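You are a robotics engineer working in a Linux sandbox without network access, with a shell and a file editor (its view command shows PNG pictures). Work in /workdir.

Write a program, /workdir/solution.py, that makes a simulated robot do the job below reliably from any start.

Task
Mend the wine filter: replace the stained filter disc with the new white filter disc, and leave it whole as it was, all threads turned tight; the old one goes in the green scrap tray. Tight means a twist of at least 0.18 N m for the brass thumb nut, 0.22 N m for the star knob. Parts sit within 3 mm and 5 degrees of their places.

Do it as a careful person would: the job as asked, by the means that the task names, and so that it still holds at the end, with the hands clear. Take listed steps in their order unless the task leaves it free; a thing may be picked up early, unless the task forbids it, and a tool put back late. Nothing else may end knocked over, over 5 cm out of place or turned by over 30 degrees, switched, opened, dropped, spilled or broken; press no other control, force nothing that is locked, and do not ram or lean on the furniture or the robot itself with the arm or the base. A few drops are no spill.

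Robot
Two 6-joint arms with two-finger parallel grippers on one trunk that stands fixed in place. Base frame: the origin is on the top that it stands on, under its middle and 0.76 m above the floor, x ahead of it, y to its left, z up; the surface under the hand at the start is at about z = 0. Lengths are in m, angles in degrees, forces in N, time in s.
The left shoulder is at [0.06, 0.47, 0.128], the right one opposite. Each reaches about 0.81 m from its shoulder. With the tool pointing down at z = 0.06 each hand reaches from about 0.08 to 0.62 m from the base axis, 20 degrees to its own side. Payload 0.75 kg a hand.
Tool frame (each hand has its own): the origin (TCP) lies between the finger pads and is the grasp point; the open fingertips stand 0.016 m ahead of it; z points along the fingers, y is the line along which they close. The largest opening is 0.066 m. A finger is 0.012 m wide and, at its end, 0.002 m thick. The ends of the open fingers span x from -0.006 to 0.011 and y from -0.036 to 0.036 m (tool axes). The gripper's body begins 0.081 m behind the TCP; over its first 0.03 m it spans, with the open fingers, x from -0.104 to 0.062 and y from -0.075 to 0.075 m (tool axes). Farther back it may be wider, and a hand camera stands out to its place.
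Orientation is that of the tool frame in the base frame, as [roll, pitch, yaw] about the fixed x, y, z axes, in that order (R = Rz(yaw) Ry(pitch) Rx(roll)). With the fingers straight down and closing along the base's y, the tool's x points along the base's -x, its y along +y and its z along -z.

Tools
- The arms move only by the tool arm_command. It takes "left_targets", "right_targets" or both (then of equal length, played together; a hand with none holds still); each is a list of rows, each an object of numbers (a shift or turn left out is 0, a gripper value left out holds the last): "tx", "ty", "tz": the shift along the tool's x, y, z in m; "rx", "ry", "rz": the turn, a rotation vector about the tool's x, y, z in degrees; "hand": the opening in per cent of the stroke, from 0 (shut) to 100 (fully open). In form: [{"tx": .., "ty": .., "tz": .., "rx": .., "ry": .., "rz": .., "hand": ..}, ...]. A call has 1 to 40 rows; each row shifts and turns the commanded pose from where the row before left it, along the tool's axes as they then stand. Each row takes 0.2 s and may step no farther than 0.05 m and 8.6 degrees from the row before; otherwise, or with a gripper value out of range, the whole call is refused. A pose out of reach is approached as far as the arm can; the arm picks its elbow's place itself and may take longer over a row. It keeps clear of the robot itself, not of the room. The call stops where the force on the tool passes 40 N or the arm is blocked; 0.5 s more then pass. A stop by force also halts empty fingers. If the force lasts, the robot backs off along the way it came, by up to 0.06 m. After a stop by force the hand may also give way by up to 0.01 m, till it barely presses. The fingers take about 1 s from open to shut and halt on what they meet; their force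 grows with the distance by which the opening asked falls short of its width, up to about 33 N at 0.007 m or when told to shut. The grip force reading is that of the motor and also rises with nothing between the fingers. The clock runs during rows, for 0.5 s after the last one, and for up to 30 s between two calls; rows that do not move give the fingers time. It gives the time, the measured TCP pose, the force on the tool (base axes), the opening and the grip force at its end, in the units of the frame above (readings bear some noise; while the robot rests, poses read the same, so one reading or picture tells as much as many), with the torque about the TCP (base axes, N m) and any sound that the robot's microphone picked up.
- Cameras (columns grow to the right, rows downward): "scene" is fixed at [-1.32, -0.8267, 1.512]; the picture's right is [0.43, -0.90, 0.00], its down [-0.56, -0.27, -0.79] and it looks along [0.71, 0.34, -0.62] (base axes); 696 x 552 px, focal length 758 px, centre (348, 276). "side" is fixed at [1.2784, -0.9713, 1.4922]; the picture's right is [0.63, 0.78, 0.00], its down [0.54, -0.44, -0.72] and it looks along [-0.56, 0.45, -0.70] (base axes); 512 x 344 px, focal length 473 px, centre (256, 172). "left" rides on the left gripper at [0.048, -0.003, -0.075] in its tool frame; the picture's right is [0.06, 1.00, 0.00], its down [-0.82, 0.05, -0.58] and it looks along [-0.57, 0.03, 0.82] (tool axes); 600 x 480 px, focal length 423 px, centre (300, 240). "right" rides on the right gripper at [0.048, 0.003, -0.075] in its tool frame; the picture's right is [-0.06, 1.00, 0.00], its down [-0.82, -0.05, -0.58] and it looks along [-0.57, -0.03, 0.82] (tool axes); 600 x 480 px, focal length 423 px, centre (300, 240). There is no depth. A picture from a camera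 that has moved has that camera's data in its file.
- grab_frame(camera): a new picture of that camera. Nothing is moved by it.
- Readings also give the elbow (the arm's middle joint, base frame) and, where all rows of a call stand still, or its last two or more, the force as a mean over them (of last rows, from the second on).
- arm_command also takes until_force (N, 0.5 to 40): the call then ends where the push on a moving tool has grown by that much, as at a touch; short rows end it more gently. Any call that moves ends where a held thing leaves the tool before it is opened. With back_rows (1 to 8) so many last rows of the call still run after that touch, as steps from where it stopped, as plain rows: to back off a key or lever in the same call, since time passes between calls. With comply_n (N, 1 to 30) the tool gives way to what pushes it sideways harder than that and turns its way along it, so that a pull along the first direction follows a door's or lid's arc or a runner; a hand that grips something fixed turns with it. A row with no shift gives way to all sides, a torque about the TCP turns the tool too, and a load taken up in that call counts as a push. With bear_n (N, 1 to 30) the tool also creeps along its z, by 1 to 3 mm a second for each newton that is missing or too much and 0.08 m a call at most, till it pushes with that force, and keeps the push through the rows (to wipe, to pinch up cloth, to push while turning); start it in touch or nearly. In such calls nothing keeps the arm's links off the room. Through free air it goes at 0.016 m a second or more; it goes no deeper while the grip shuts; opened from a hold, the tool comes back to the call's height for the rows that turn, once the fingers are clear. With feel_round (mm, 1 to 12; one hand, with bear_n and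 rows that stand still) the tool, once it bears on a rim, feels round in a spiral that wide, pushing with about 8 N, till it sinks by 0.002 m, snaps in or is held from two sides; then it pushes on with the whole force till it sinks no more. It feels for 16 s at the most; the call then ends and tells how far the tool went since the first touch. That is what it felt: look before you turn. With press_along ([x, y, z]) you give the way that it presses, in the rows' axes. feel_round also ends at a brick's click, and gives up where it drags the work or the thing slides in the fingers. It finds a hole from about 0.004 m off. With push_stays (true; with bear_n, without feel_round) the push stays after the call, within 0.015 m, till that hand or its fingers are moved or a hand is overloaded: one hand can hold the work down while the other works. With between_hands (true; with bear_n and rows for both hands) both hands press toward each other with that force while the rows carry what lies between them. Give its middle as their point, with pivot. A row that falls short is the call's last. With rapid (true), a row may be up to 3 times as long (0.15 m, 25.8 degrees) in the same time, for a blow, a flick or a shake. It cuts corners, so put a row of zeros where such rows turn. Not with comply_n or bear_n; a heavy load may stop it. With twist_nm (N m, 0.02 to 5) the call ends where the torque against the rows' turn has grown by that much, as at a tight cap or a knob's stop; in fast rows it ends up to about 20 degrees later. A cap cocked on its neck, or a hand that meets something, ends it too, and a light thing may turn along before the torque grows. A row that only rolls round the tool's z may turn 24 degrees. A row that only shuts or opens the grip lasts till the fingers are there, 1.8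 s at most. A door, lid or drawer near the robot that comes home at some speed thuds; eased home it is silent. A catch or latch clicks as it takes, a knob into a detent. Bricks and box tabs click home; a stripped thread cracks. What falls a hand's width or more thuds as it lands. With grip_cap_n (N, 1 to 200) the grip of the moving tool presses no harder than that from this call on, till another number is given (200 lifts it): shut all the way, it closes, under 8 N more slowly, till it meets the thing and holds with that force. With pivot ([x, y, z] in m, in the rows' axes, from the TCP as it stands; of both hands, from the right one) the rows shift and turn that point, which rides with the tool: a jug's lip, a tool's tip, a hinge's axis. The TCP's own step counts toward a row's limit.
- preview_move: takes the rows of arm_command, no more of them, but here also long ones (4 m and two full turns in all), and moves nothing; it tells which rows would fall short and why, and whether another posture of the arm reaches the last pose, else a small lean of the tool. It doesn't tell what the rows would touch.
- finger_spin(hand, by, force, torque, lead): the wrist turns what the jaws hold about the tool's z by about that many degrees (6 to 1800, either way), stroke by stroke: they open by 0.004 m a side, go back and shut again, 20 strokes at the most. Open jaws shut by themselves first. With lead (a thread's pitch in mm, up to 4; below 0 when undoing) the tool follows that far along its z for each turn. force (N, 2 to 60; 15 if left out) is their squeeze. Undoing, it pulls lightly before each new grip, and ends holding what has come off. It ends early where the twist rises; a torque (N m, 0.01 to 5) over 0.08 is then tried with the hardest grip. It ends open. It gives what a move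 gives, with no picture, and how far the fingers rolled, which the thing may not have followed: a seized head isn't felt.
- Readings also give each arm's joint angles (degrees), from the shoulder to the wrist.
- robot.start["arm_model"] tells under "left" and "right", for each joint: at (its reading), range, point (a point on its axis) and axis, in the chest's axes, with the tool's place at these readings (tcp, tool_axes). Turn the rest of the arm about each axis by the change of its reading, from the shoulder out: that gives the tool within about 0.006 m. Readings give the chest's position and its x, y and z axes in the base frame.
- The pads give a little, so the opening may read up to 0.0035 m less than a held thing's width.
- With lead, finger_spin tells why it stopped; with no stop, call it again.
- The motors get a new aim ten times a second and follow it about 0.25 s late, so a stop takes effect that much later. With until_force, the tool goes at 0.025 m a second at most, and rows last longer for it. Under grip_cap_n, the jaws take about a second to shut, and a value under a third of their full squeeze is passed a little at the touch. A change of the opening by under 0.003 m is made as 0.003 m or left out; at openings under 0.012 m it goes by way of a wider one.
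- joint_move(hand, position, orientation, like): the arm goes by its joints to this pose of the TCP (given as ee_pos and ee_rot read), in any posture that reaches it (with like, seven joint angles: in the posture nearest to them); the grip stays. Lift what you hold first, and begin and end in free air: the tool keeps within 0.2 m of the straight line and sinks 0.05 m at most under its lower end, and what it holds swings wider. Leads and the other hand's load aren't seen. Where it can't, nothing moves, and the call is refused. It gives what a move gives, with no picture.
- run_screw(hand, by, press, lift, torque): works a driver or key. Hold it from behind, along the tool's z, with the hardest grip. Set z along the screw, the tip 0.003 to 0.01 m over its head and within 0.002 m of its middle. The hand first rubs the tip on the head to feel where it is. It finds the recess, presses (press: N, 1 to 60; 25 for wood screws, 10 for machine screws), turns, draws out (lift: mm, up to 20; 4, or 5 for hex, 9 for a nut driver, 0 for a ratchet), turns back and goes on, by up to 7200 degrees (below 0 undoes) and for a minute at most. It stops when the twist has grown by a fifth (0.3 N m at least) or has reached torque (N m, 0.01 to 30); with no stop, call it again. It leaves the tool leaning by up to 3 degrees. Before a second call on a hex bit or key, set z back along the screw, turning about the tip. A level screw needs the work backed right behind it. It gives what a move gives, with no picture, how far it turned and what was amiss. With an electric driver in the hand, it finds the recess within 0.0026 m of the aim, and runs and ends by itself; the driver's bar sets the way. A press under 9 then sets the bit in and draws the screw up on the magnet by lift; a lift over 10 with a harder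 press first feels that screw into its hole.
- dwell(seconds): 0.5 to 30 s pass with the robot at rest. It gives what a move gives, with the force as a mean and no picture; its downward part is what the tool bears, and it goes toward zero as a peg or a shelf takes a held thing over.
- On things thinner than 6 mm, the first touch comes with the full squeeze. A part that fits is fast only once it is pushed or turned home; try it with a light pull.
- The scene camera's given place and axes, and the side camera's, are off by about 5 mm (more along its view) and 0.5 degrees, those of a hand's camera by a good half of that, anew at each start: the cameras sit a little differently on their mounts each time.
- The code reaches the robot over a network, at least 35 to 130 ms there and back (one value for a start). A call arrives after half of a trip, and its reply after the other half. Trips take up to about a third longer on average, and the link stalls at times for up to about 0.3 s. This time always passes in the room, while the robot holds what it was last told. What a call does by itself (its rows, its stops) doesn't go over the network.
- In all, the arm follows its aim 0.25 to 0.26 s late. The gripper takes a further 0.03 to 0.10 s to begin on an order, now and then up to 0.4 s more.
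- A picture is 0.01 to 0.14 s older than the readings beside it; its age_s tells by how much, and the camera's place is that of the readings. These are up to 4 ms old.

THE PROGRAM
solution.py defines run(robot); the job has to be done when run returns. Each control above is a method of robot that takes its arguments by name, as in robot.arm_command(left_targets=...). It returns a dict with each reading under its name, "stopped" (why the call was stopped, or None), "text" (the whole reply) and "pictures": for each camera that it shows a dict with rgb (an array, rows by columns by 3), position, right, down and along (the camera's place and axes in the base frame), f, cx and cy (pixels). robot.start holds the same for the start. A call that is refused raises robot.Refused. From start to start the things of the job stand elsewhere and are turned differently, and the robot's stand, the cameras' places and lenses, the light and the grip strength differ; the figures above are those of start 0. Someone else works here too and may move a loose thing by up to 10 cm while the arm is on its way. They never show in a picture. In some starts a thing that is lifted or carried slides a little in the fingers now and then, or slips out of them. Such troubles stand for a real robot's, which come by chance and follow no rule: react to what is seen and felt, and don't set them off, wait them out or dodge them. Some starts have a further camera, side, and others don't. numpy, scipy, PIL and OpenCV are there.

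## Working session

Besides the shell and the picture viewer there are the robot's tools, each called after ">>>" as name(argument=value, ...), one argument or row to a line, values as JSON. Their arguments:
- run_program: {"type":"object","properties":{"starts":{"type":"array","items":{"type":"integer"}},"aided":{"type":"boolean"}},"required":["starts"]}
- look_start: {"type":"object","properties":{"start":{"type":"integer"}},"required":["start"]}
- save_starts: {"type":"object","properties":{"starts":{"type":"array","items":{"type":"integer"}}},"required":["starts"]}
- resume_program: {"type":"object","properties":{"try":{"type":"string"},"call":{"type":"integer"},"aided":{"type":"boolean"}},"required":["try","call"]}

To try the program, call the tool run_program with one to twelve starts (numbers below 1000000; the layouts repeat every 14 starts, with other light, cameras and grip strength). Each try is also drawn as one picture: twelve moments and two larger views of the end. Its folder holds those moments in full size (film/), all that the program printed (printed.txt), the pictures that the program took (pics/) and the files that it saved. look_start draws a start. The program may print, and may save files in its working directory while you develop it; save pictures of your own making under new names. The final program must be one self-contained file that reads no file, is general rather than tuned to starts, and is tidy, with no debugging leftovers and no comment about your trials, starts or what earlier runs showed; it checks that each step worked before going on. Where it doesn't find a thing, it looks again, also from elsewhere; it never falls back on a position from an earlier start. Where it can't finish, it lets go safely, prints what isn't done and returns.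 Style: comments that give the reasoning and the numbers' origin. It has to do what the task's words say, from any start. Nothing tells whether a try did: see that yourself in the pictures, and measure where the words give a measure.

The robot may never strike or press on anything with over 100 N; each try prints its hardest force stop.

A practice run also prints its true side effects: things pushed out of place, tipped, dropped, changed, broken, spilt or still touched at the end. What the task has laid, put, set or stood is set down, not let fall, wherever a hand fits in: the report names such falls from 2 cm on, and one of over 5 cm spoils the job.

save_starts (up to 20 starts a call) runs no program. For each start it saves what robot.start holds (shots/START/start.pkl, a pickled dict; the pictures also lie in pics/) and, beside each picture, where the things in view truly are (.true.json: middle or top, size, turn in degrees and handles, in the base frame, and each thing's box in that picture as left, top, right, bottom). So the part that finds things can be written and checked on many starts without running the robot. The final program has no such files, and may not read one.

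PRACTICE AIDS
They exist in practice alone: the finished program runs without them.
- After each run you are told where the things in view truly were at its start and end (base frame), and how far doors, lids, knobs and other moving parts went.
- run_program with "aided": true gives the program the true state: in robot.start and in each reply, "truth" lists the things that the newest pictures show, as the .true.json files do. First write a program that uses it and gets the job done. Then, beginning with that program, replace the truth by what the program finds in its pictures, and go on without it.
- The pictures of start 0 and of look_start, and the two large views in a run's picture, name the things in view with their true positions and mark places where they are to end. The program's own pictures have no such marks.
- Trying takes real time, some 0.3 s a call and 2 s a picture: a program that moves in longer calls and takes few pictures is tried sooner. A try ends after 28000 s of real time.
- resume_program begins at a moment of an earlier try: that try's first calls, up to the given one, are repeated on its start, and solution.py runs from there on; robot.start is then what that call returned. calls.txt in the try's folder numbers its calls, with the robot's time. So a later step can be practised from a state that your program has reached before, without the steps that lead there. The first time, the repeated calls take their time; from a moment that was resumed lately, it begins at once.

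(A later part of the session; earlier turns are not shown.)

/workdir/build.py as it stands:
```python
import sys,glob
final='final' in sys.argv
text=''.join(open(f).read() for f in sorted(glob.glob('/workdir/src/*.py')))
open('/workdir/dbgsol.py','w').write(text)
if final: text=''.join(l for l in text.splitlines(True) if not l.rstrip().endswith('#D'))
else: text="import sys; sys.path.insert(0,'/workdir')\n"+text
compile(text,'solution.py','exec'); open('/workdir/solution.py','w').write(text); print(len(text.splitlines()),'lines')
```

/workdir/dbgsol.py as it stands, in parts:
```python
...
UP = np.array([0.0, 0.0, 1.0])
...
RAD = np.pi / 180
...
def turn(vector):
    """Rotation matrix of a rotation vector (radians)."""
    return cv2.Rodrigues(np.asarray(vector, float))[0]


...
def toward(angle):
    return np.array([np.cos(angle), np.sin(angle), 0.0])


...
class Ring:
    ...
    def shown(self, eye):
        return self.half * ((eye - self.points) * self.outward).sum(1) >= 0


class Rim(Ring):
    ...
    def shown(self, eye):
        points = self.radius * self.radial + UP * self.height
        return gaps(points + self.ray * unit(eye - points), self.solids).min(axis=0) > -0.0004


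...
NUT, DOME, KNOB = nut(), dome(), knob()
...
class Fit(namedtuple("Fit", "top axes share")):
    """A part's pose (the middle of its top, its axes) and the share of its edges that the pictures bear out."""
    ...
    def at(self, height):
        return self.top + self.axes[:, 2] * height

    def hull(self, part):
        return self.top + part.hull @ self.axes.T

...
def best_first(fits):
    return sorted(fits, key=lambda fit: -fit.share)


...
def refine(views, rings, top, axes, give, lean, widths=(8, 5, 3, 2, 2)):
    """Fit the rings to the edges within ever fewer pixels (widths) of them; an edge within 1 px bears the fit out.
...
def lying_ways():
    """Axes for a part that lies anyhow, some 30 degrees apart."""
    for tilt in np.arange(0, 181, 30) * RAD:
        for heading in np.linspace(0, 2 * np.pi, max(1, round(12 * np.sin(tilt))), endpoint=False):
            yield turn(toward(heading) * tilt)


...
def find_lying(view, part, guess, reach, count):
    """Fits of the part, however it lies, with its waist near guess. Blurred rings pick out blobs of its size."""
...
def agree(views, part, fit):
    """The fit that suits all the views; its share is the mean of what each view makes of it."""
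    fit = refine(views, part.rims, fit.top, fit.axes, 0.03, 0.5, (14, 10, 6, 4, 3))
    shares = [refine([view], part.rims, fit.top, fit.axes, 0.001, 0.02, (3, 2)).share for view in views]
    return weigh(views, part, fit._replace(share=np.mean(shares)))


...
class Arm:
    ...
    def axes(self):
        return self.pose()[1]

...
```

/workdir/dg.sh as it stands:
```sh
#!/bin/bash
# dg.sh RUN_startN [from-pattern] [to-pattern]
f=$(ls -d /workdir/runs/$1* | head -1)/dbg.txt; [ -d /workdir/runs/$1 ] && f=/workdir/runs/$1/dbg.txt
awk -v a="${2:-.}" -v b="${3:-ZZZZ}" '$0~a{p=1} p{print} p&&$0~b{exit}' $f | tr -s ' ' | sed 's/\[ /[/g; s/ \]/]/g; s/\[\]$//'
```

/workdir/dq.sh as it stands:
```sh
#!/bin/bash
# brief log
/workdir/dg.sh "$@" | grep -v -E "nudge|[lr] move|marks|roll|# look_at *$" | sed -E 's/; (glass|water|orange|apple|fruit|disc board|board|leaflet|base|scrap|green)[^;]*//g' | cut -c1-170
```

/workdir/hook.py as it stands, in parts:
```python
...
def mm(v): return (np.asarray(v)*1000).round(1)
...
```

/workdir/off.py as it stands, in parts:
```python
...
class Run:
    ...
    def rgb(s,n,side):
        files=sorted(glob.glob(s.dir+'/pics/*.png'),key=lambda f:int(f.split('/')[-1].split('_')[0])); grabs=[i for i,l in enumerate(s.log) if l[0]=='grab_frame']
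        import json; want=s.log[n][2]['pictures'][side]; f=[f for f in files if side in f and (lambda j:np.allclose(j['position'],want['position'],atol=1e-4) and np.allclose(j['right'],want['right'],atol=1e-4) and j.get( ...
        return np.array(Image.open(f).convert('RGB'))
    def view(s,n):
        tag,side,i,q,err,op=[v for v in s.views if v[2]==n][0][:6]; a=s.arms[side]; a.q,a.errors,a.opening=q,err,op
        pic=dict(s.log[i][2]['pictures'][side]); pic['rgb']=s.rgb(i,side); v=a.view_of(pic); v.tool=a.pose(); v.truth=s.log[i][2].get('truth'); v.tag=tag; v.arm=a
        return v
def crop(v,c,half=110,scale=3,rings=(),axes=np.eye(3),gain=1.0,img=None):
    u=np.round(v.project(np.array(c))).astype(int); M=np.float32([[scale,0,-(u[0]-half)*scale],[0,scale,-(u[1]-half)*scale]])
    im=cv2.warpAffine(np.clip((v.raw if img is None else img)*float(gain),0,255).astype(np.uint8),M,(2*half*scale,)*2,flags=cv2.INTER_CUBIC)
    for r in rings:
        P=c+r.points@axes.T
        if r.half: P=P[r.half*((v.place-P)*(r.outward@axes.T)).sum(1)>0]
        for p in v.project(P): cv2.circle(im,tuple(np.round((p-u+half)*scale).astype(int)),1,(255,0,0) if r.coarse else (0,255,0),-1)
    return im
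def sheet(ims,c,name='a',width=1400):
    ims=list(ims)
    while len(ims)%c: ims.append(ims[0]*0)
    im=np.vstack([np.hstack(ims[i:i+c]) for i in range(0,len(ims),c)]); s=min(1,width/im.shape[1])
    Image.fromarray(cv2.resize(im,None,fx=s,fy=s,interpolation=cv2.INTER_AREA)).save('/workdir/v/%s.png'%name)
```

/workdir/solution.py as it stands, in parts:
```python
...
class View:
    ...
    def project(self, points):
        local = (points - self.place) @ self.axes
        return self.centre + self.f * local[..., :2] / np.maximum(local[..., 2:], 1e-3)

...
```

>>> run_program(
  starts=[132,133,134,135,136,137,138,139,140,141,142,143],
  aided=true,
)

```text
start 132: the program ran to its end; ended at 323 s after 231 calls; force stops 0; side effects: none; picture: runs/053_start132/film.png
truly, at the start (base frame, m): white filter disc middle [0.145, 0.043, 0.048], turned -90.0 degrees; white filter disc middle [0.17, 0.258, 0.028], turned -90.0 degrees; filter dome middle [0.145, 0.043, 0.078], turned -90.0 degrees; star knob middle [0.145, 0.043, 0.14], turned -90.0 degrees; stained filter disc middle [0.145, 0.043, 0.076], turned -90.0 degrees; green scrap tray top [0.224, -0.19, 0.004], turned -76.0 degrees; wine filter leaflet middle [0.454, -0.378, 0.133], turned -88.0 degrees; disc board middle [0.17, 0.258, 0.015], turned -90.0 degrees; glass middle [0.492, 0.22, 0.045], turned -159.0 degrees; water carafe middle [0.51, 0.328, 0.105], turned 180.0 degrees; wine filter base middle [0.145, 0.043, 0.067], turned -90.0 degrees; orange middle [0.42, 0.513, 0.038], turned -177.0 degrees; scrap tray middle [0.224, -0.19, 0.014], turned -76.0 degrees; fruit bowl middle [0.455, 0.503, 0.036], turned -180.0 degrees; apple middle [0.492, 0.504, 0.037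], turned -179.0 degrees
truly, at the end (base frame, m): white filter disc middle [0.145, 0.043, 0.048], turned -90.0 degrees; white filter disc middle [0.17, 0.258, 0.028], turned -90.0 degrees; filter dome middle [0.263, 0.317, 0.049], turned 45.0 degrees; brass thumb nut middle [0.145, 0.043, 0.097], turned -90.0 degrees; star knob middle [0.018, 0.19, 0.014], turned 26.0 degrees; stained filter disc middle [0.145, 0.043, 0.076], turned -90.0 degrees; green scrap tray top [0.224, -0.19, 0.004], turned -76.0 degrees; wine filter leaflet middle [0.454, -0.378, 0.133], turned -88.0 degrees; orange middle [0.42, 0.513, 0.038], turned -178.0 degrees; fruit bowl middle [0.455, 0.503, 0.036], turned 180.0 degrees; water carafe middle [0.51, 0.328, 0.105], turned 180.0 degrees; apple middle [0.492, 0.504, 0.037], turned -180.0 degrees; disc board middle [0.169, 0.258, 0.015], turned -90.0 degrees; scrap tray middle [0.224, -0.19, 0.014], turned -76.0 degrees; glass middle [0.492, 0.22, 0.045], turned -159.0 degrees
Trying again: the star knob was dropped
Trying again: the dome was dropped
Stopped: the dome lies where the hand can't take it. Not done: take off the dome; take off the thumb nut; lay the stained disc in the tray; put on the new disc; tighten the thumb nut; put on the dome; tighten the star knob; take the hands away.

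start 133: the program ran to its end; ended at 1219 s after 886 calls; force stops 0; side effects: filter disc old was dropped, not set down; filter nut was dropped, not set down; filter dome was dropped, not set down; picture: runs/053_start133/film.png
truly, at the start (base frame, m): white filter disc middle [0.245, -0.007, 0.048], turned -90.0 degrees; white filter disc middle [0.27, 0.208, 0.028], turned -90.0 degrees; filter dome middle [0.245, -0.007, 0.078], turned -90.0 degrees; brass thumb nut middle [0.245, -0.007, 0.097], turned -90.0 degrees; star knob middle [0.245, -0.007, 0.14], turned -90.0 degrees; stained filter disc middle [0.245, -0.007, 0.076], turned -90.0 degrees; green scrap tray top [0.302, -0.233, 0.004], turned -84.0 degrees; scrap tray middle [0.302, -0.233, 0.014], turned -84.0 degrees; wine filter base middle [0.245, -0.007, 0.067], turned -90.0 degrees; disc board middle [0.27, 0.208, 0.015], turned -90.0 degrees; wine filter leaflet middle [0.55, -0.404, 0.133], turned -91.0 degrees; glass middle [0.584, 0.127, 0.045], turned -154.0 degrees; water carafe middle [0.61, 0.278, 0.105], turned 180.0 degrees
truly, at the end (base frame, m): white filter disc middle [0.246, -0.006, 0.048], turned -89.0 degrees; white filter disc middle [0.245, -0.006, 0.076], turned -107.0 degrees; filter dome middle [-0.095, 0.057, 0.063], turned -61.0 degrees; brass thumb nut middle [0.246, -0.006, 0.097], turned -69.0 degrees; star knob middle [0.424, 0.17, 0.014], turned 84.0 degrees; stained filter disc middle [0.305, -0.228, 0.018], turned -90.0 degrees; green scrap tray top [0.302, -0.234, 0.004], turned -84.0 degrees; wine filter leaflet middle [0.55, -0.404, 0.133], turned -91.0 degrees; orange middle [0.52, 0.461, 0.038], turned -175.0 degrees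; scrap tray middle [0.302, -0.234, 0.014], turned -84.0 degrees; disc board middle [0.27, 0.208, 0.015], turned -90.0 degrees; fruit bowl middle [0.555, 0.453, 0.036], turned -180.0 degrees; apple middle [0.592, 0.454, 0.037], turned -179.0 degrees; water carafe middle [0.61, 0.278, 0.105], turned 180.0 degrees
Trying again: the star knob was dropped
Trying again: the dome was dropped
Trying again: the stained disc was dropped
Trying again: the thumb nut was dropped
Trying again: the dome was dropped
Stopped: the dome can't be found. Not done: put on the dome; tighten the star knob; take the hands away.

start 134: the program ran to its end; ended at 1287 s after 931 calls; force stops 0; side effects: none; picture: runs/053_start134/film.png
truly, at the start (base frame, m): white filter disc middle [0.245, -0.007, 0.048], turned -90.0 degrees; white filter disc middle [0.27, 0.208, 0.028], turned -90.0 degrees; filter dome middle [0.245, -0.007, 0.078], turned -90.0 degrees; brass thumb nut middle [0.245, -0.007, 0.097], turned -90.0 degrees; star knob middle [0.245, -0.007, 0.14], turned -90.0 degrees; stained filter disc middle [0.245, -0.007, 0.076], turned -90.0 degrees; green scrap tray top [0.304, -0.253, 0.004], turned -75.0 degrees; wine filter base middle [0.245, -0.007, 0.067], turned -90.0 degrees; disc board middle [0.27, 0.208, 0.015], turned -90.0 degrees; scrap tray middle [0.304, -0.253, 0.014], turned -75.0 degrees; glass middle [0.601, 0.155, 0.045], turned -169.0 degrees; water carafe middle [0.61, 0.278, 0.105], turned 180.0 degrees
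truly, at the end (base frame, m): white filter disc middle [0.245, -0.006, 0.048], turned -90.0 degrees; white filter disc middle [0.246, -0.007, 0.076], turned -111.0 degrees; filter dome middle [0.246, -0.007, 0.078], turned -89.0 degrees; brass thumb nut middle [0.245, -0.007, 0.097], turned 32.0 degrees; star knob middle [0.245, -0.007, 0.139], turned 75.0 degrees; stained filter disc middle [0.311, -0.249, 0.018], turned -118.0 degrees; green scrap tray top [0.304, -0.252, 0.004], turned -75.0 degrees; scrap tray middle [0.304, -0.252, 0.014], turned -75.0 degrees; orange middle [0.499, 0.45, 0.038], turned 175.0 degrees; wine filter leaflet middle [0.559, -0.429, 0.133], turned -91.0 degrees; disc board middle [0.269, 0.209, 0.015], turned -90.0 degrees; fruit bowl middle [0.543, 0.442, 0.036], turned 174.0 degrees; apple middle [0.58, 0.439, 0.037], turned 175.0 degrees; water carafe middle [0.61, 0.278, 0.105], turned 180.0 degrees
Trying again: the star knob was dropped
Trying again: the thumb nut was dropped
Trying again: the thumb nut was dropped
The filter is mended.

start 135: the program ran to its end; ended at 1169 s after 885 calls; force stops 0; side effects: none; picture: runs/053_start135/film.png
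truly, at the start (base frame, m): white filter disc middle [0.145, 0.043, 0.048], turned -90.0 degrees; white filter disc middle [0.17, 0.258, 0.028], turned -90.0 degrees; filter dome middle [0.145, 0.043, 0.078], turned -90.0 degrees; star knob middle [0.145, 0.043, 0.14], turned -90.0 degrees; stained filter disc middle [0.145, 0.043, 0.076], turned -90.0 degrees; green scrap tray top [0.213, -0.173, 0.004], turned -95.0 degrees; wine filter leaflet middle [0.451, -0.391, 0.133], turned -91.0 degrees; disc board middle [0.17, 0.258, 0.015], turned -90.0 degrees; water carafe middle [0.51, 0.328, 0.105], turned 180.0 degrees; glass middle [0.494, 0.215, 0.045], turned 159.0 degrees; wine filter base middle [0.145, 0.043, 0.067], turned -90.0 degrees; orange middle [0.42, 0.513, 0.038], turned -177.0 degrees; fruit bowl middle [0.455, 0.503, 0.036], turned -180.0 degrees; scrap tray middle [0.213, -0.173, 0.014], turned -95.0 degrees; apple middle [0.492, 0.504, 0.037], turned -179.0 degrees
truly, at the end (base frame, m): white filter disc middle [0.143, 0.045, 0.048], turned -92.0 degrees; white filter disc middle [0.143, 0.045, 0.076], turned -137.0 degrees; filter dome middle [0.143, 0.045, 0.078], turned -131.0 degrees; star knob middle [0.144, 0.045, 0.139], turned 16.0 degrees; stained filter disc middle [0.215, -0.164, 0.018], turned -109.0 degrees; green scrap tray top [0.214, -0.173, 0.004], turned -95.0 degrees; wine filter leaflet middle [0.451, -0.391, 0.133], turned -91.0 degrees; orange middle [0.42, 0.513, 0.038], turned -177.0 degrees; water carafe middle [0.51, 0.328, 0.105], turned 180.0 degrees; fruit bowl middle [0.455, 0.503, 0.036], turned -180.0 degrees; apple middle [0.492, 0.504, 0.037], turned -179.0 degrees; disc board middle [0.17, 0.259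, 0.015], turned -90.0 degrees; scrap tray middle [0.214, -0.173, 0.014], turned -95.0 degrees; glass middle [0.494, 0.215, 0.045], turned 159.0 degrees
Trying again: the new disc was dropped
Trying again: the dome was dropped
The filter is mended.

start 136: the program ran to its end; ended at 1637 s after 1191 calls; force stops 0; side effects: none; picture: runs/053_start136/film.png
truly, at the start (base frame, m): white filter disc middle [0.245, 0.043, 0.048], turned -90.0 degrees; white filter disc middle [0.27, 0.258, 0.028], turned -90.0 degrees; filter dome middle [0.245, 0.043, 0.078], turned -90.0 degrees; brass thumb nut middle [0.245, 0.043, 0.097], turned -90.0 degrees; star knob middle [0.245, 0.043, 0.14], turned -90.0 degrees; stained filter disc middle [0.245, 0.043, 0.076], turned -90.0 degrees; green scrap tray top [0.29, -0.198, 0.004], turned -85.0 degrees; wine filter base middle [0.245, 0.043, 0.067], turned -90.0 degrees; scrap tray middle [0.29, -0.198, 0.014], turned -85.0 degrees; disc board middle [0.27, 0.258, 0.015], turned -90.0 degrees; glass middle [0.572, 0.172, 0.045], turned -166.0 degrees
truly, at the end (base frame, m): white filter disc middle [0.247, 0.047, 0.048], turned -85.0 degrees; white filter disc middle [0.247, 0.048, 0.076], turned -108.0 degrees; filter dome middle [0.248, 0.047, 0.078], turned -82.0 degrees; brass thumb nut middle [0.248, 0.048, 0.097], turned -58.0 degrees; star knob middle [0.248, 0.048, 0.139], turned -101.0 degrees; stained filter disc middle [0.295, -0.189, 0.018], turned -109.0 degrees; green scrap tray top [0.29, -0.198, 0.004], turned -85.0 degrees; wine filter leaflet middle [0.545, -0.399, 0.133], turned -88.0 degrees; disc board middle [0.27, 0.258, 0.015], turned -90.0 degrees; orange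 middle [0.52, 0.513, 0.038], turned -178.0 degrees; scrap tray middle [0.29, -0.198, 0.014], turned -85.0 degrees; fruit bowl middle [0.555, 0.503, 0.036], turned 180.0 degrees; water carafe middle [0.61, 0.328, 0.105], turned 180.0 degrees; apple middle [0.592, 0.504, 0.037], turned -179.0 degrees
Trying again: the star knob was dropped
Trying again: the thumb nut was dropped
Trying again: the thumb nut is upside down
Trying again: the dome was dropped
Trying again: the star knob was dropped
The filter is mended.

start 137: the program ran to its end; ended at 1396 s after 966 calls; force stops 0; side effects: none; picture: runs/053_start137/film.png
truly, at the start (base frame, m): white filter disc middle [0.245, -0.007, 0.048], turned -90.0 degrees; white filter disc middle [0.27, 0.208, 0.028], turned -90.0 degrees; filter dome middle [0.245, -0.007, 0.078], turned -90.0 degrees; brass thumb nut middle [0.245, -0.007, 0.097], turned -90.0 degrees; star knob middle [0.245, -0.007, 0.14], turned -90.0 degrees; stained filter disc middle [0.245, -0.007, 0.076], turned -90.0 degrees; green scrap tray top [0.3, -0.233, 0.004], turned -103.0 degrees; wine filter base middle [0.245, -0.007, 0.067], turned -90.0 degrees; scrap tray middle [0.3, -0.233, 0.014], turned -103.0 degrees; disc board middle [0.27, 0.208, 0.015], turned -90.0 degrees; glass middle [0.586, 0.148, 0.045], turned -140.0 degrees; wine filter leaflet middle [0.535, -0.398, 0.133], turned -90.0 degrees; water carafe middle [0.61, 0.278, 0.105], turned 180.0 degrees
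truly, at the end (base frame, m): white filter disc middle [0.246, -0.005, 0.048], turned -89.0 degrees; white filter disc middle [0.246, -0.004, 0.076], turned -112.0 degrees; filter dome middle [0.04, 0.189, 0.048], turned -62.0 degrees; brass thumb nut middle [0.246, -0.005, 0.097], turned -124.0 degrees; star knob middle [0.425, 0.173, 0.014], turned 155.0 degrees; stained filter disc middle [0.305, -0.23, 0.018], turned -91.0 degrees; green scrap tray top [0.301, -0.233, 0.004], turned -103.0 degrees; wine filter leaflet middle [0.535, -0.398, 0.133], turned -90.0 degrees; orange middle [0.52, 0.465, 0.038], turned -177.0 degrees; scrap tray middle [0.301, -0.233, 0.014], turned -103.0 degrees; disc board middle [0.27, 0.208, 0.015], turned -90.0 degrees; fruit bowl middle [0.555, 0.455, 0.036], turned -180.0 degrees; apple middle [0.592, 0.456, 0.037], turned -179.0 degrees; water carafe middle [0.61, 0.278, 0.105], turned 180.0 degrees
Trying again: the star knob was dropped
Trying again: the dome was dropped
Trying again: the thumb nut was dropped
Trying again: the thumb nut sticks on the rod
Trying again: the thumb nut slipped from the fingers
Trying again: the stained disc was dropped
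Trying again: the thumb nut was dropped
Trying again: the dome was dropped
Stopped: the dome lies where the hand can't take it. Not done: put on the dome; tighten the star knob; take the hands away.

start 138: the program ran to its end; ended at 1494 s after 1050 calls; force stops 0; side effects: none; picture: runs/053_start138/film.png
truly, at the start (base frame, m): white filter disc middle [0.195, -0.007, 0.048], turned -90.0 degrees; white filter disc middle [0.22, 0.208, 0.028], turned -90.0 degrees; filter dome middle [0.195, -0.007, 0.078], turned -90.0 degrees; brass thumb nut middle [0.195, -0.007, 0.097], turned -90.0 degrees; star knob middle [0.195, -0.007, 0.14], turned -90.0 degrees; stained filter disc middle [0.195, -0.007, 0.076], turned -90.0 degrees; green scrap tray top [0.25, -0.226, 0.004], turned -83.0 degrees; scrap tray middle [0.25, -0.226, 0.014], turned -83.0 degrees; wine filter base middle [0.195, -0.007, 0.067], turned -90.0 degrees; disc board middle [0.22, 0.208, 0.015], turned -90.0 degrees; glass middle [0.564, 0.172, 0.045], turned -177.0 degrees; water carafe middle [0.56, 0.278, 0.105], turned 180.0 degrees; wine filter leaflet middle [0.503, -0.405, 0.133], turned -89.0 degrees
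truly, at the end (base frame, m): white filter disc middle [0.192, -0.005, 0.048], turned -94.0 degrees; white filter disc middle [0.193, -0.005, 0.076], turned -114.0 degrees; filter dome middle [0.192, -0.005, 0.078], turned -92.0 degrees; brass thumb nut middle [0.193, -0.004, 0.097], turned 19.0 degrees; star knob middle [0.193, -0.004, 0.139], turned 129.0 degrees; stained filter disc middle [0.25, -0.22, 0.018], turned -112.0 degrees; green scrap tray top [0.25, -0.226, 0.004], turned -83.0 degrees; wine filter leaflet middle [0.503, -0.405, 0.133], turned -89.0 degrees; orange middle [0.47, 0.463, 0.038], turned -178.0 degrees; scrap tray middle [0.25, -0.226, 0.014], turned -83.0 degrees; fruit bowl middle [0.505, 0.453, 0.036], turned 180.0 degrees; disc board middle [0.218, 0.211, 0.015], turned -90.0 degrees; apple middle [0.542, 0.454, 0.037], turned -179.0 degrees; water carafe middle [0.56, 0.278, 0.105], turned 180.0 degrees
Trying again: the stained disc slipped from the fingers
Trying again: the new disc was dropped
Trying again: the thumb nut was dropped
Trying again: the star knob was dropped
The filter is mended.

start 139: the program ran to its end; ended at 1922 s after 1371 calls; force stops 0; side effects: none; picture: runs/053_start139/film.png
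truly, at the start (base frame, m): white filter disc middle [0.245, -0.007, 0.048], turned -90.0 degrees; white filter disc middle [0.27, 0.208, 0.028], turned -90.0 degrees; filter dome middle [0.245, -0.007, 0.078], turned -90.0 degrees; brass thumb nut middle [0.245, -0.007, 0.097], turned -90.0 degrees; star knob middle [0.245, -0.007, 0.14], turned -90.0 degrees; stained filter disc middle [0.245, -0.007, 0.076], turned -90.0 degrees; green scrap tray top [0.31, -0.251, 0.004], turned -85.0 degrees; wine filter base middle [0.245, -0.007, 0.067], turned -90.0 degrees; scrap tray middle [0.31, -0.251, 0.014], turned -85.0 degrees; disc board middle [0.27, 0.208, 0.015], turned -90.0 degrees; wine filter leaflet middle [0.55, -0.396, 0.133], turned -90.0 degrees; glass middle [0.576, 0.135, 0.045], turned 173.0 degrees; water carafe middle [0.61, 0.278, 0.105], turned 180.0 degrees
truly, at the end (base frame, m): white filter disc middle [0.245, -0.007, 0.048], turned -91.0 degrees; white filter disc middle [0.245, -0.008, 0.076], turned -111.0 degrees; filter dome middle [0.245, -0.007, 0.078], turned -101.0 degrees; brass thumb nut middle [0.245, -0.007, 0.097], turned 120.0 degrees; star knob middle [0.245, -0.007, 0.139], turned 48.0 degrees; stained filter disc middle [0.315, -0.248, 0.018], turned -122.0 degrees; green scrap tray top [0.31, -0.251, 0.004], turned -85.0 degrees; wine filter leaflet middle [0.55, -0.396, 0.133], turned -90.0 degrees; scrap tray middle [0.31, -0.251, 0.014], turned -85.0 degrees; orange middle [0.519, 0.462, 0.038], turned -175.0 degrees; disc board middle [0.27, 0.21, 0.015], turned -89.0 degrees; fruit bowl middle [0.555, 0.453, 0.036], turned -180.0 degrees; apple middle [0.592, 0.454, 0.037], turned -179.0 degrees; water carafe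 middle [0.61, 0.278, 0.105], turned 180.0 degrees
Trying again: the star knob was dropped
Trying again: the dome was dropped
Trying again: the thumb nut was dropped
Trying again: the stained disc was dropped
Trying again: the thumb nut was dropped
Trying again: the thumb nut wasn't gripped
Trying again: the dome was dropped
Trying again: the star knob was dropped
The filter is mended.

start 140: the program ran to its end; ended at 1410 s after 1029 calls; force stops 0; side effects: none; picture: runs/053_start140/film.png
truly, at the start (base frame, m): white filter disc middle [0.145, 0.043, 0.048], turned -90.0 degrees; white filter disc middle [0.17, 0.258, 0.028], turned -90.0 degrees; filter dome middle [0.145, 0.043, 0.078], turned -90.0 degrees; star knob middle [0.145, 0.043, 0.14], turned -90.0 degrees; stained filter disc middle [0.145, 0.043, 0.076], turned -90.0 degrees; green scrap tray top [0.22, -0.211, 0.004], turned -92.0 degrees; wine filter leaflet middle [0.45, -0.38, 0.133], turned -88.0 degrees; disc board middle [0.17, 0.258, 0.015], turned -90.0 degrees; glass middle [0.465, 0.227, 0.045], turned -171.0 degrees; water carafe middle [0.51, 0.328, 0.105], turned 180.0 degrees; wine filter base middle [0.145, 0.043, 0.067], turned -90.0 degrees; orange middle [0.42, 0.513, 0.038], turned -177.0 degrees; scrap tray middle [0.22, -0.211, 0.014], turned -92.0 degrees; fruit bowl middle [0.455, 0.503, 0.036], turned -180.0 degrees; apple middle [0.492, 0.504, 0.037], turned -179.0 degrees
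truly, at the end (base frame, m): white filter disc middle [0.143, 0.045, 0.048], turned -92.0 degrees; white filter disc middle [0.143, 0.045, 0.076], turned -103.0 degrees; filter dome middle [0.142, 0.045, 0.078], turned -120.0 degrees; star knob middle [-0.095, 0.384, 0.014], turned 111.0 degrees; stained filter disc middle [0.224, -0.203, 0.018], turned -114.0 degrees; green scrap tray top [0.22, -0.21, 0.004], turned -92.0 degrees; wine filter leaflet middle [0.45, -0.38, 0.133], turned -88.0 degrees; orange middle [0.421, 0.514, 0.038], turned -179.0 degrees; fruit bowl middle [0.457, 0.505, 0.036], turned 179.0 degrees; water carafe middle [0.51, 0.328, 0.105], turned 180.0 degrees; apple middle [0.494, 0.505, 0.037], turned -180.0 degrees; disc board middle [0.169, 0.259, 0.015], turned -90.0 degrees; scrap tray middle [0.22, -0.21, 0.014], turned -92.0 degrees; glass middle [0.465, 0.227, 0.045], turned -171.0 degrees
Trying again: the star knob was dropped
Trying again: the dome was dropped
Trying again: the thumb nut was dropped
Trying again: the thumb nut is upside down
Trying again: the star knob was dropped
Stopped: the star knob can't be found. Not done: tighten the star knob; take the hands away.

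start 141: the program ran to its end; ended at 1401 s after 1034 calls; force stops 0; side effects: filter disc old was dropped, not set down; filter nut was dropped, not set down; picture: runs/053_start141/film.png
truly, at the start (base frame, m): white filter disc middle [0.245, -0.007, 0.048], turned -90.0 degrees; white filter disc middle [0.27, 0.208, 0.028], turned -90.0 degrees; filter dome middle [0.245, -0.007, 0.078], turned -90.0 degrees; brass thumb nut middle [0.245, -0.007, 0.097], turned -90.0 degrees; star knob middle [0.245, -0.007, 0.14], turned -90.0 degrees; stained filter disc middle [0.245, -0.007, 0.076], turned -90.0 degrees; green scrap tray top [0.314, -0.229, 0.004], turned -102.0 degrees; wine filter base middle [0.245, -0.007, 0.067], turned -90.0 degrees; disc board middle [0.27, 0.208, 0.015], turned -90.0 degrees; scrap tray middle [0.314, -0.229, 0.014], turned -102.0 degrees; glass middle [0.603, 0.15, 0.045], turned -170.0 degrees; water carafe middle [0.61, 0.278, 0.105], turned 180.0 degrees
truly, at the end (base frame, m): white filter disc middle [0.245, -0.008, 0.048], turned -90.0 degrees; white filter disc middle [0.246, -0.008, 0.076], turned -130.0 degrees; filter dome middle [0.065, 0.203, 0.048], turned 30.0 degrees; brass thumb nut middle [0.245, -0.007, 0.097], turned -37.0 degrees; star knob middle [0.426, 0.178, 0.014], turned 159.0 degrees; stained filter disc middle [0.321, -0.222, 0.018], turned -115.0 degrees; green scrap tray top [0.313, -0.234, 0.004], turned -101.0 degrees; wine filter leaflet middle [0.54, -0.415, 0.133], turned -89.0 degrees; scrap tray middle [0.313, -0.234, 0.014], turned -101.0 degrees; orange middle [0.52, 0.463, 0.038], turned -178.0 degrees; disc board middle [0.267, 0.21, 0.015],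 turned -90.0 degrees; fruit bowl middle [0.555, 0.453, 0.036], turned 180.0 degrees; apple middle [0.592, 0.454, 0.037], turned -179.0 degrees; water carafe middle [0.61, 0.278, 0.105], turned 180.0 degrees
Trying again: the star knob was dropped
Trying again: the dome was dropped
Trying again: the thumb nut was dropped
Trying again: the stained disc was dropped
Trying again: the new disc slipped from the fingers
Trying again: the new disc slipped from the fingers
Trying again: the thumb nut was dropped
Trying again: the dome was dropped
Stopped: the dome can't be found. Not done: put on the dome; tighten the star knob; take the hands away.

start 142: the program ran to its end; ended at 1354 s after 1007 calls; force stops 0; side effects: none; picture: runs/053_start142/film.png
truly, at the start (base frame, m): white filter disc middle [0.245, -0.007, 0.048], turned -90.0 degrees; white filter disc middle [0.27, 0.208, 0.028], turned -90.0 degrees; filter dome middle [0.245, -0.007, 0.078], turned -90.0 degrees; brass thumb nut middle [0.245, -0.007, 0.097], turned -90.0 degrees; star knob middle [0.245, -0.007, 0.14], turned -90.0 degrees; stained filter disc middle [0.245, -0.007, 0.076], turned -90.0 degrees; green scrap tray top [0.302, -0.224, 0.004], turned -81.0 degrees; wine filter base middle [0.245, -0.007, 0.067], turned -90.0 degrees; disc board middle [0.27, 0.208, 0.015], turned -90.0 degrees; scrap tray middle [0.302, -0.224, 0.014], turned -81.0 degrees; glass middle [0.598, 0.129, 0.045], turned 169.0 degrees; water carafe middle [0.61, 0.278, 0.105], turned 180.0 degrees
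truly, at the end (base frame, m): white filter disc middle [0.245, -0.006, 0.048], turned -90.0 degrees; white filter disc middle [0.244, -0.007, 0.076], turned -109.0 degrees; filter dome middle [0.092, 0.175, 0.048], turned -116.0 degrees; brass thumb nut middle [0.425, 0.293, 0.015], turned -174.0 degrees; star knob middle [0.424, 0.179, 0.014], turned -84.0 degrees; stained filter disc middle [0.304, -0.214, 0.018], turned -112.0 degrees; green scrap tray top [0.302, -0.224, 0.004], turned -81.0 degrees; wine filter leaflet middle [0.549, -0.402, 0.133], turned -94.0 degrees; orange middle [0.493, 0.467, 0.038], turned -174.0 degrees; disc board middle [0.269, 0.213, 0.015], turned -88.0 degrees; scrap tray middle [0.302, -0.224, 0.014], turned -81.0 degrees; fruit bowl middle [0.528, 0.453, 0.036], turned -180.0 degrees; apple middle [0.565, 0.454, 0.037], turned 178.0 degrees; water carafe middle [0.61, 0.278, 0.105], turned 180.0 degrees
Trying again: the star knob was dropped
Trying again: the dome was dropped
Trying again: the thumb nut slipped from the fingers
Trying again: the thumb nut was dropped
Trying again: the thumb nut was dropped
Trying again: the thumb nut slipped from the fingers
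Trying again: the thumb nut is upside down
Trying again: the thumb nut wasn't gripped
Trying again: the thumb nut wasn't gripped
Trying again: the thumb nut wasn't gripped
Stopped: the thumb nut couldn't be brought to its place. Not done: tighten the thumb nut; put on the dome; tighten the star knob; take the hands away.

start 143: the program ran to its end; ended at 1702 s after 1233 calls; force stops 0; side effects: filter disc old was dropped, not set down; picture: runs/053_start143/film.png
truly, at the start (base frame, m): white filter disc middle [0.245, -0.007, 0.048], turned -90.0 degrees; white filter disc middle [0.27, 0.208, 0.028], turned -90.0 degrees; filter dome middle [0.245, -0.007, 0.078], turned -90.0 degrees; brass thumb nut middle [0.245, -0.007, 0.097], turned -90.0 degrees; star knob middle [0.245, -0.007, 0.14], turned -90.0 degrees; stained filter disc middle [0.245, -0.007, 0.076], turned -90.0 degrees; green scrap tray top [0.269, -0.274, 0.004], turned -92.0 degrees; wine filter base middle [0.245, -0.007, 0.067], turned -90.0 degrees; disc board middle [0.27, 0.208, 0.015], turned -90.0 degrees; scrap tray middle [0.269, -0.274, 0.014], turned -92.0 degrees; glass middle [0.585, 0.134, 0.045], turned -176.0 degrees; water carafe middle [0.61, 0.278, 0.105], turned 180.0 degrees; wine filter leaflet middle [0.553, -0.396, 0.133], turned -90.0 degrees
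truly, at the end (base frame, m): white filter disc middle [0.245, -0.008, 0.048], turned -93.0 degrees; white filter disc middle [0.246, -0.007, 0.076], turned -118.0 degrees; filter dome middle [0.246, -0.008, 0.078], turned -88.0 degrees; brass thumb nut middle [0.245, -0.007, 0.097], turned -175.0 degrees; star knob middle [0.424, 0.355, 0.017], turned -25.0 degrees; stained filter disc middle [0.272, -0.268, 0.018], turned -120.0 degrees; green scrap tray top [0.27, -0.274, 0.004], turned -92.0 degrees; scrap tray middle [0.27, -0.274, 0.014], turned -92.0 degrees; wine filter leaflet middle [0.553, -0.396, 0.133], turned -90.0 degrees; orange middle [0.52, 0.461, 0.038], turned -175.0 degrees; disc board middle [0.269, 0.211, 0.015], turned -90.0 degrees; fruit bowl middle [0.555, 0.453, 0.036], turned -180.0 degrees; apple middle [0.592, 0.454, 0.037], turned -179.0 degrees; water carafe middle [0.61, 0.278, 0.105], turned 180.0 degrees
Trying again: the star knob was dropped
Trying again: the thumb nut was dropped
Trying again: the stained disc was dropped
Trying again: the new disc was dropped
Trying again: the thumb nut was dropped
Trying again: the thumb nut is upside down
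Trying again: the star knob was dropped
Stopped: the star knob can't be found. Not done: tighten the star knob; take the hands away.
```

```bash
cd /workdir && cp old/final_051.py solution.py
for s in 132 137 141 143; do echo == $s; ./dq.sh 053_start$s | tac | awk '{print} /CHAOS/{exit}' | tac | grep -v -E "# look(outs|_at) *$" | sed -E 's/; (white|stained)[^;]*//g' | cut -c1-150 | head -7; done
```

```text
== 132
194 257 CHAOS dome put_down 14 17 [326.1 78.2 171.]
194 257 AGAIN the dome was dropped
198 261 SEEK dome
200 263 # look_at dome (263, 317, 49) t178 y45.0
206 275 # look_at orange (420, 513, 38) t17 y-178.0
211 286 candidate [260.5 315.9 4.4] 166 0.99
220 306 inspect dome [([257.1, 316.4, 55.4], 179, 0.74)]
== 137
909 1289 CHAOS dome thread_on 11 17 [227.3 17.5 250.7]
909 1289 AGAIN the dome was dropped
912 1292 SEEK dome
914 1294 # look_at dome (40, 189, 48) t180 y-62.0
920 1304 inspect dome 
931 1328 candidate [35.4 183.2 3.4] 165 0.96
939 1345 inspect dome 
== 141
967 1277 CHAOS dome thread_on 11 17 [233.6 8.5 247.6]
967 1277 AGAIN the dome was dropped
970 1280 SEEK dome
972 1281 # look_at dome (65, 203, 48) t180 y30.0
978 1290 inspect dome 
991 1319 candidate [68.5 193.1 2.8] 168 0.76
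999 1335 inspect dome 
== 143
1129 1523 CHAOS star knob thread_on 15 17 [238.7 -10.9 171.3]
1129 1523 AGAIN the star knob was dropped
1133 1527 SEEK star knob
1136 1531 # look_at knob (424, 355, 17) t57 y-25.0
1142 1540 inspect star knob 
1153 1565 candidate [433.6 -167.9 110.8] 121 0.58
1161 1577 inspect star knob 
```

```bash
cd /workdir && ./dq.sh 053_start142 | tac | awk '{print} /upside down/{exit}' | tac | grep -v -E "# look(outs|_at) *$|candidate|SEEK" | sed -E 's/; (white|stained|dome|knob)[^;]*//g; s/\), \(\[.*//' | cut -c1-130 | tail -32
```

```text
885 1188 last look [0.5 2.6 0.2] 0.43
897 1200 blocked at [427.3 287. 32.2]
897 1200 AGAIN the thumb nut wasn't gripped
904 1210 # look_at orange (493, 467, 38) t21 y-174.0
912 1223 inspect thumb nut [([427.0, 289.7, 16.7], 92, 0.69
912 1223 STAND UP thumb nut [426.5 297.1 16.5] 92
912 1223 grip plan [426.7 293.8 17.6] 120 34 open 66.0 held [-0.85 -0.01 -0.53] room 27.8 cost 1.42
917 1234 # stand_up thumb nut 
917 1234 last look [1. 1.2 -0.2] 0.63
922 1239 blocked at [430.5 294. 50.7]
922 1239 AGAIN the thumb nut wasn't gripped
929 1249 # look_at orange (493, 467, 38) t20 y-174.0
937 1262 inspect thumb nut [([427.0, 289.7, 17.2], 88, 0.7
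937 1262 STAND UP thumb nut [426.7 297.1 16.7] 93
937 1262 grip plan [424.1 289.5 20.1] -151 0 open 66.0 held [-0. -1. 0.05] room 31.4 cost 2.69
942 1271 # stand_up thumb nut 
942 1271 last look [0.3 0.5 -0.8] 0.69
952 1280 ready [0.2 0.2 0.]
953 1282 grip 0.0148 [423.6 290.1 17.8]
958 1288 PUT thumb nut [425.8 302.5 0.5]
965 1296 blocked at [424.1 294.8 17.7]
965 1296 down at [0. 0.2 -1.3]
973 1306 # look_at nut (425, 293, 15) t90 y-174.0
981 1320 inspect thumb nut [([427.1, 294.4, 17.7], 89, 0.68
981 1320 STAND UP thumb nut [426.3 301.9 17.5] 92
981 1320 grip plan [427.1 294.4 22.] -59 -45 open 66.0 held [0.73 0. -0.68] room 29.7 cost 1.33
985 1329 # stand_up thumb nut 
985 1329 last look [0.9 2.8 -0.7] 0.43
995 1339 blocked at [426.6 290.7 35.6]
995 1339 AGAIN the thumb nut wasn't gripped
995 1339 FAILED the thumb nut couldn't be brought to its place
1006 1354 # end fruit bowl (528, 453, 36) t0 y-180.0
```

```bash
cd /workdir && python3 build.py >/dev/null; cp old/final_051.py solution.py; python3 - <<'E'
from off import *
ims=[]
def best(run,start,lo,c,k,half=110):
    R=Run(run,start); out=[]
    for n in [v[2] for v in R.views if v[2]>=lo and v[1]=='left']:
        v=R.view(n); u=v.project(np.array(c))
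        if 30<u[0]<570 and 30<u[1]<450 and v.free[int(u[1]),int(u[0])]:
            im=crop(v,c,half,2,gain=1.3); im=cv2.resize(im,(440,440)); cv2.putText(im,'%s %d'%(start,n),(5,30),0,1,(255,0,0),2); out.append(im)
        if len(out)==k: break
    return out
ims+=best(53,143,1133,[.426,.355,.017],4)+best(53,137,931,[.037,.189,.03],4,150)
R=Run(53,142)
for n in (917,985):
    ims.append(cv2.resize(R.rgb(n,'left'),(440,440)))
ims+=best(53,141,991,[.062,.203,.03],2,150)
sheet(ims,4,width=1400)
print([ (t['name'],t['centre'],t['size']) for l in R.log for t in (l[2].get('truth') or []) if 'bowl' in t['name']][:1])
E
```

```text
[('fruit bowl', [0.539, 0.456, 0.036], [0.23, 0.219, 0.072])]
```

View /workdir/v/a.png

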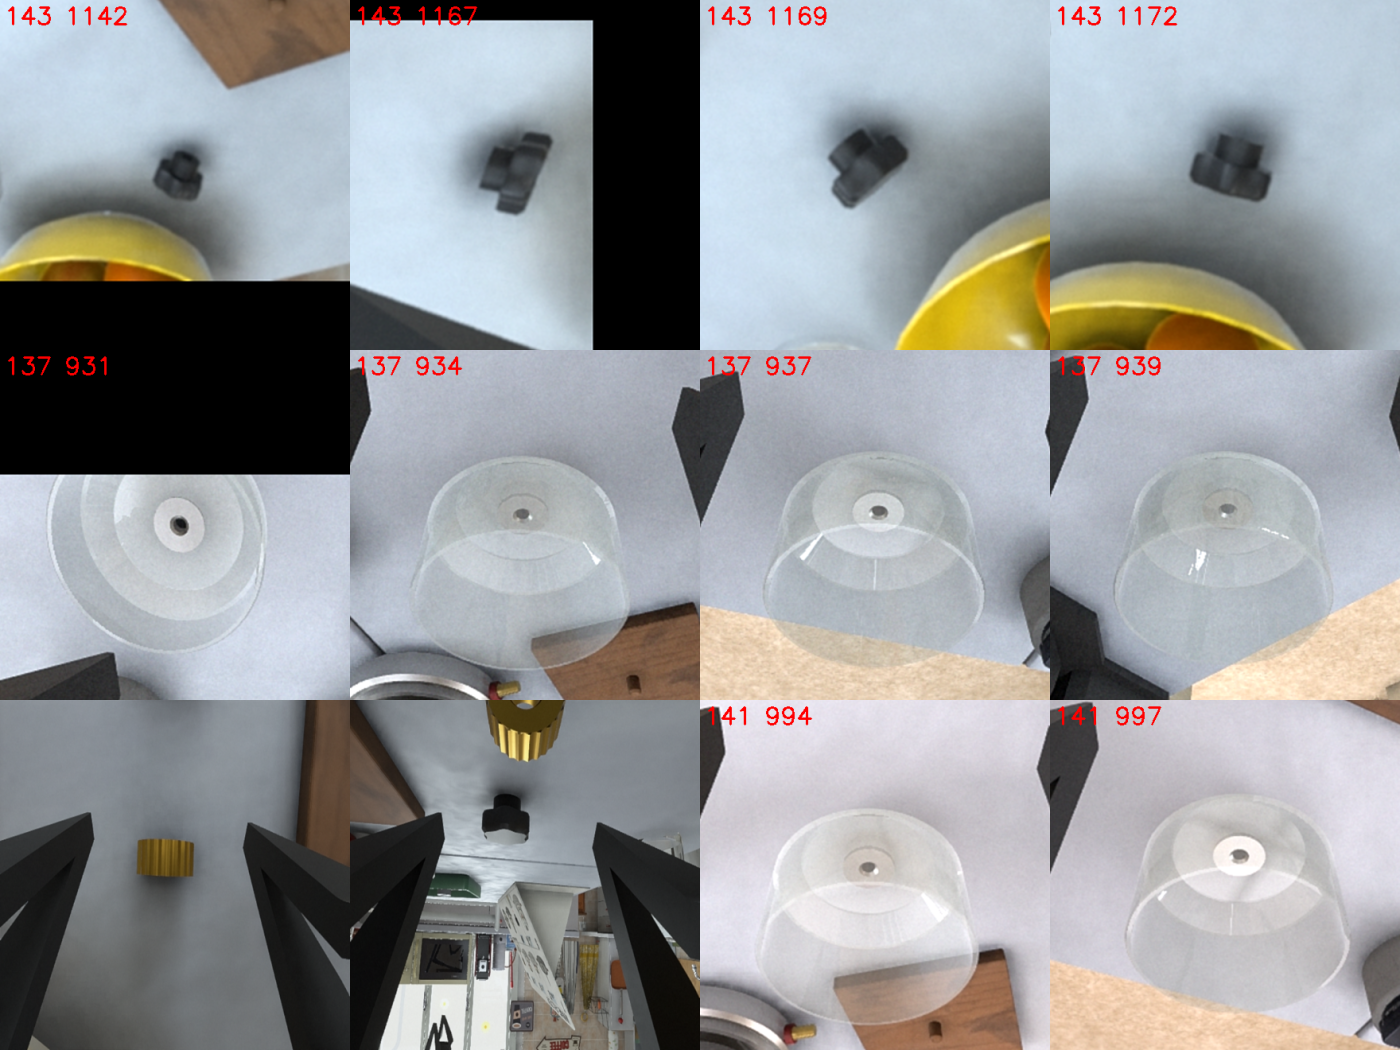

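```bash
cd /workdir && ./dq.sh 053_start143 | tac | awk '{print} /CHAOS/{exit}' | tac | grep -E "candidate" | cut -c1-70 | grep -E "\[4[0-4].* 3[4-6]"; python3 - <<'E'
from off import *
R=Run(53,143); views=[R.view(n) for n in (1167,1169,1172)]
pt=np.array([.426,.355,.02]); part=KNOB
fits=[agree(views,part,f) for v in views for f in find_lying(v,part,pt,0.045,2)[:3]]
b=best_first(fits)[0]
fits+=[agree(views,part,Fit(b.at(part.waist)-a[:,2]*part.waist,a,0.)) for a in lying_ways()]
for f in best_first(fits)[:4]: print(mm(f.at(-.0135)),round(f.tilt/RAD),round(f.share,2),np.round([refine([v],part.rims,f.top,f.axes,0.001,0.02,(3,2)).share for v in views],2),mm(f.hull(part)[:,2].min()))
f=best_first(fits)[0]; ims=[]
for k in (0,1):
  for v in views:
    im=crop(v,f.at(-.013),45,5,gain=1.3,img=None if k==0 else np.repeat(v.channel['bright'][...,None]*170,3,2)); u=np.round(v.project(f.at(-.013)))
    for r in part.rims:
        P=f.top+r.points[r.shown((v.place-f.top)@f.axes)]@f.axes.T
        for p in v.project(P): cv2.circle(im,tuple(np.round((p-u+45)*5).astype(int)),2,(255,0,0),-1)
    ims.append(im)
sheet(ims,3,width=1100)
E
```

```text
1167 1589 candidate [420.5 353.1 23.4] 67 0.70
1189 1630 candidate [423. 354.1 16.4] 49 0.86
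1200 1648 candidate [429.3 352.6 8.9] 74 0.76
1213 1671 candidate [421.8 353.5 16.9] 50 0.85
[417.5 351.5  20.8] 47 0.52 [0.68 0.49 0.39] 2.8
[420.4 352.3  14.9] 70 0.51 [0.62 0.49 0.44] -3.7
[417.9 351.6  19.9] 48 0.51 [0.68 0.53 0.32] 2.0
[416.9 352.   21.3] 48 0.49 [0.65 0.49 0.32] 3.3
```

View /workdir/v/a.png

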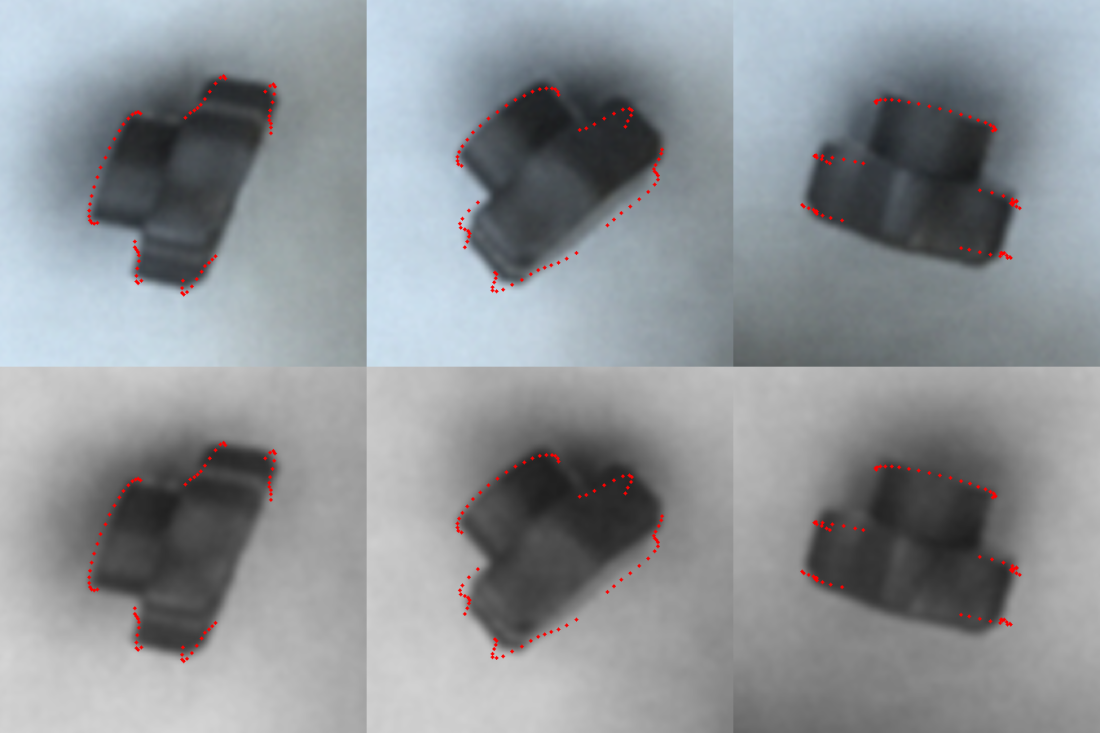

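```bash
cd /workdir && cat > t_k2.py <<'E'
from off import *
import dbgsol as S
R=Run(53,143); print([(v[0][:8],v[2]) for v in R.views if 1165<v[2]<1222])
part=KNOB
for ns in ((1169,1172),(1191,1194),(1202,1205),(1215,1218)):
    ns=[min([v[2] for v in R.views],key=lambda k:abs(k-n)) for n in ns]
    views=[R.view(n) for n in ns]; pt=np.array([.423,.354,.017])
    fits=[agree(views,part,f) for v in views for f in find_lying(v,part,pt,0.045,2)[:3]]
    b=best_first(fits)[0]
    f2=[agree(views,part,Fit(b.at(part.waist)-a[:,2]*part.waist,a,0.)) for a in lying_ways()]
    dense=[]
    for hd in range(0,60,10):
        for ph in range(0,60,10):
            a=turn(toward((hd+90)*RAD)*57*RAD)@turn(UP*ph*RAD); dense.append(agree(views,part,Fit(pt+a[:,2]*.0135,a,0)))
    for name,F in (('first',fits),('reseed',f2),('dense',dense)):
        f=best_first(F)[0]; print(ns,name,mm(f.at(-.0135)),round(f.tilt/RAD),f.axes[:,2].round(2),round(f.share,2),np.round([refine([v],part.rims,f.top,f.axes,0.001,0.02,(3,2)).share for v in views],2),mm(f.hull(part)[:,2].min()))
E
python3 t_k2.py; ./dq.sh 053_start143 | grep -E "cal " | sed -n 7p; ./dq.sh 053_start143 | grep -E "inspect star.*\[" | cut -c1-110
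```

```text
[('lookouts', 1167), ('look_at ', 1169), ('look_at ', 1172), ('look_at ', 1174), ('look_at ', 1177), ('look_at ', 1180), ('look_at ', 1183), ('lookouts', 1187), ('lookouts', 1189), ('look_at ', 1191), ('look_at ', 1194), ('look_at ', 1196), ('lookouts', 1200), ('look_at ', 1202), ('look_at ', 1205), ('look_at ', 1207), ('lookouts', 1211), ('lookouts', 1213), ('look_at ', 1215), ('look_at ', 1218), ('look_at ', 1220)]
[1169, 1172] first [419.4 350.6  15.3] 74 [0.85 0.45 0.27] 0.51 [0.61 0.4 ] -3.8
[1169, 1172] reseed [419.1 350.6  15.5] 74 [0.85 0.45 0.28] 0.49 [0.6  0.38] -3.4
[1169, 1172] dense [419.4 350.5  15.3] 74 [0.85 0.45 0.27] 0.51 [0.63 0.4 ] -3.7
[1191, 1194] first [419.3 350.6  15.6] 74 [0.85 0.45 0.28] 0.53 [0.64 0.42] -3.5
[1191, 1194] reseed [419.4 350.8  15.3] 74 [0.86 0.43 0.28] 0.51 [0.63 0.39] -3.7
[1191, 1194] dense [419.3 350.6  15.5] 74 [0.85 0.45 0.28] 0.52 [0.64 0.41] -3.5
[1202, 1205] first [419.5 350.9  15.2] 74 [0.85 0.44 0.28] 0.51 [0.64 0.39] -3.8
[1202, 1205] reseed [419.  351.1  15.7] 74 [0.85 0.44 0.28] 0.5 [0.61 0.39] -3.4
[1202, 1205] dense [419.1 351.   15.6] 74 [0.85 0.44 0.28] 0.51 [0.62 0.39] -3.3
[1215, 1218] first [419.1 350.9  16.5] 72 [0.84 0.45 0.31] 0.49 [0.61 0.37] -2.5
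[1215, 1218] reseed [419.4 351.   15.9] 72 [0.84 0.45 0.31] 0.51 [0.62 0.41] -2.9
[1215, 1218] dense [419.3 350.7  16.3] 72 [0.83 0.46 0.31] 0.5 [0.61 0.39] -2.5
30 41 cal [264. 204.2 43.1] 0.7 [0.6 -0.2 0.1 -1.6 2.1 -4.2]
159 225 inspect star knob [([314.4, 59.2, 15.0], 178, 0.57), ([314.4, 59.2, 15.0], 178, 0.56), ([314.4, 59.2, 
207 294 inspect star knob [([417.1, 157.4, 21.3], 88, 0.74), ([417.1, 157.4, 21.3], 88, 0.74), ([417.1, 157.4,
```

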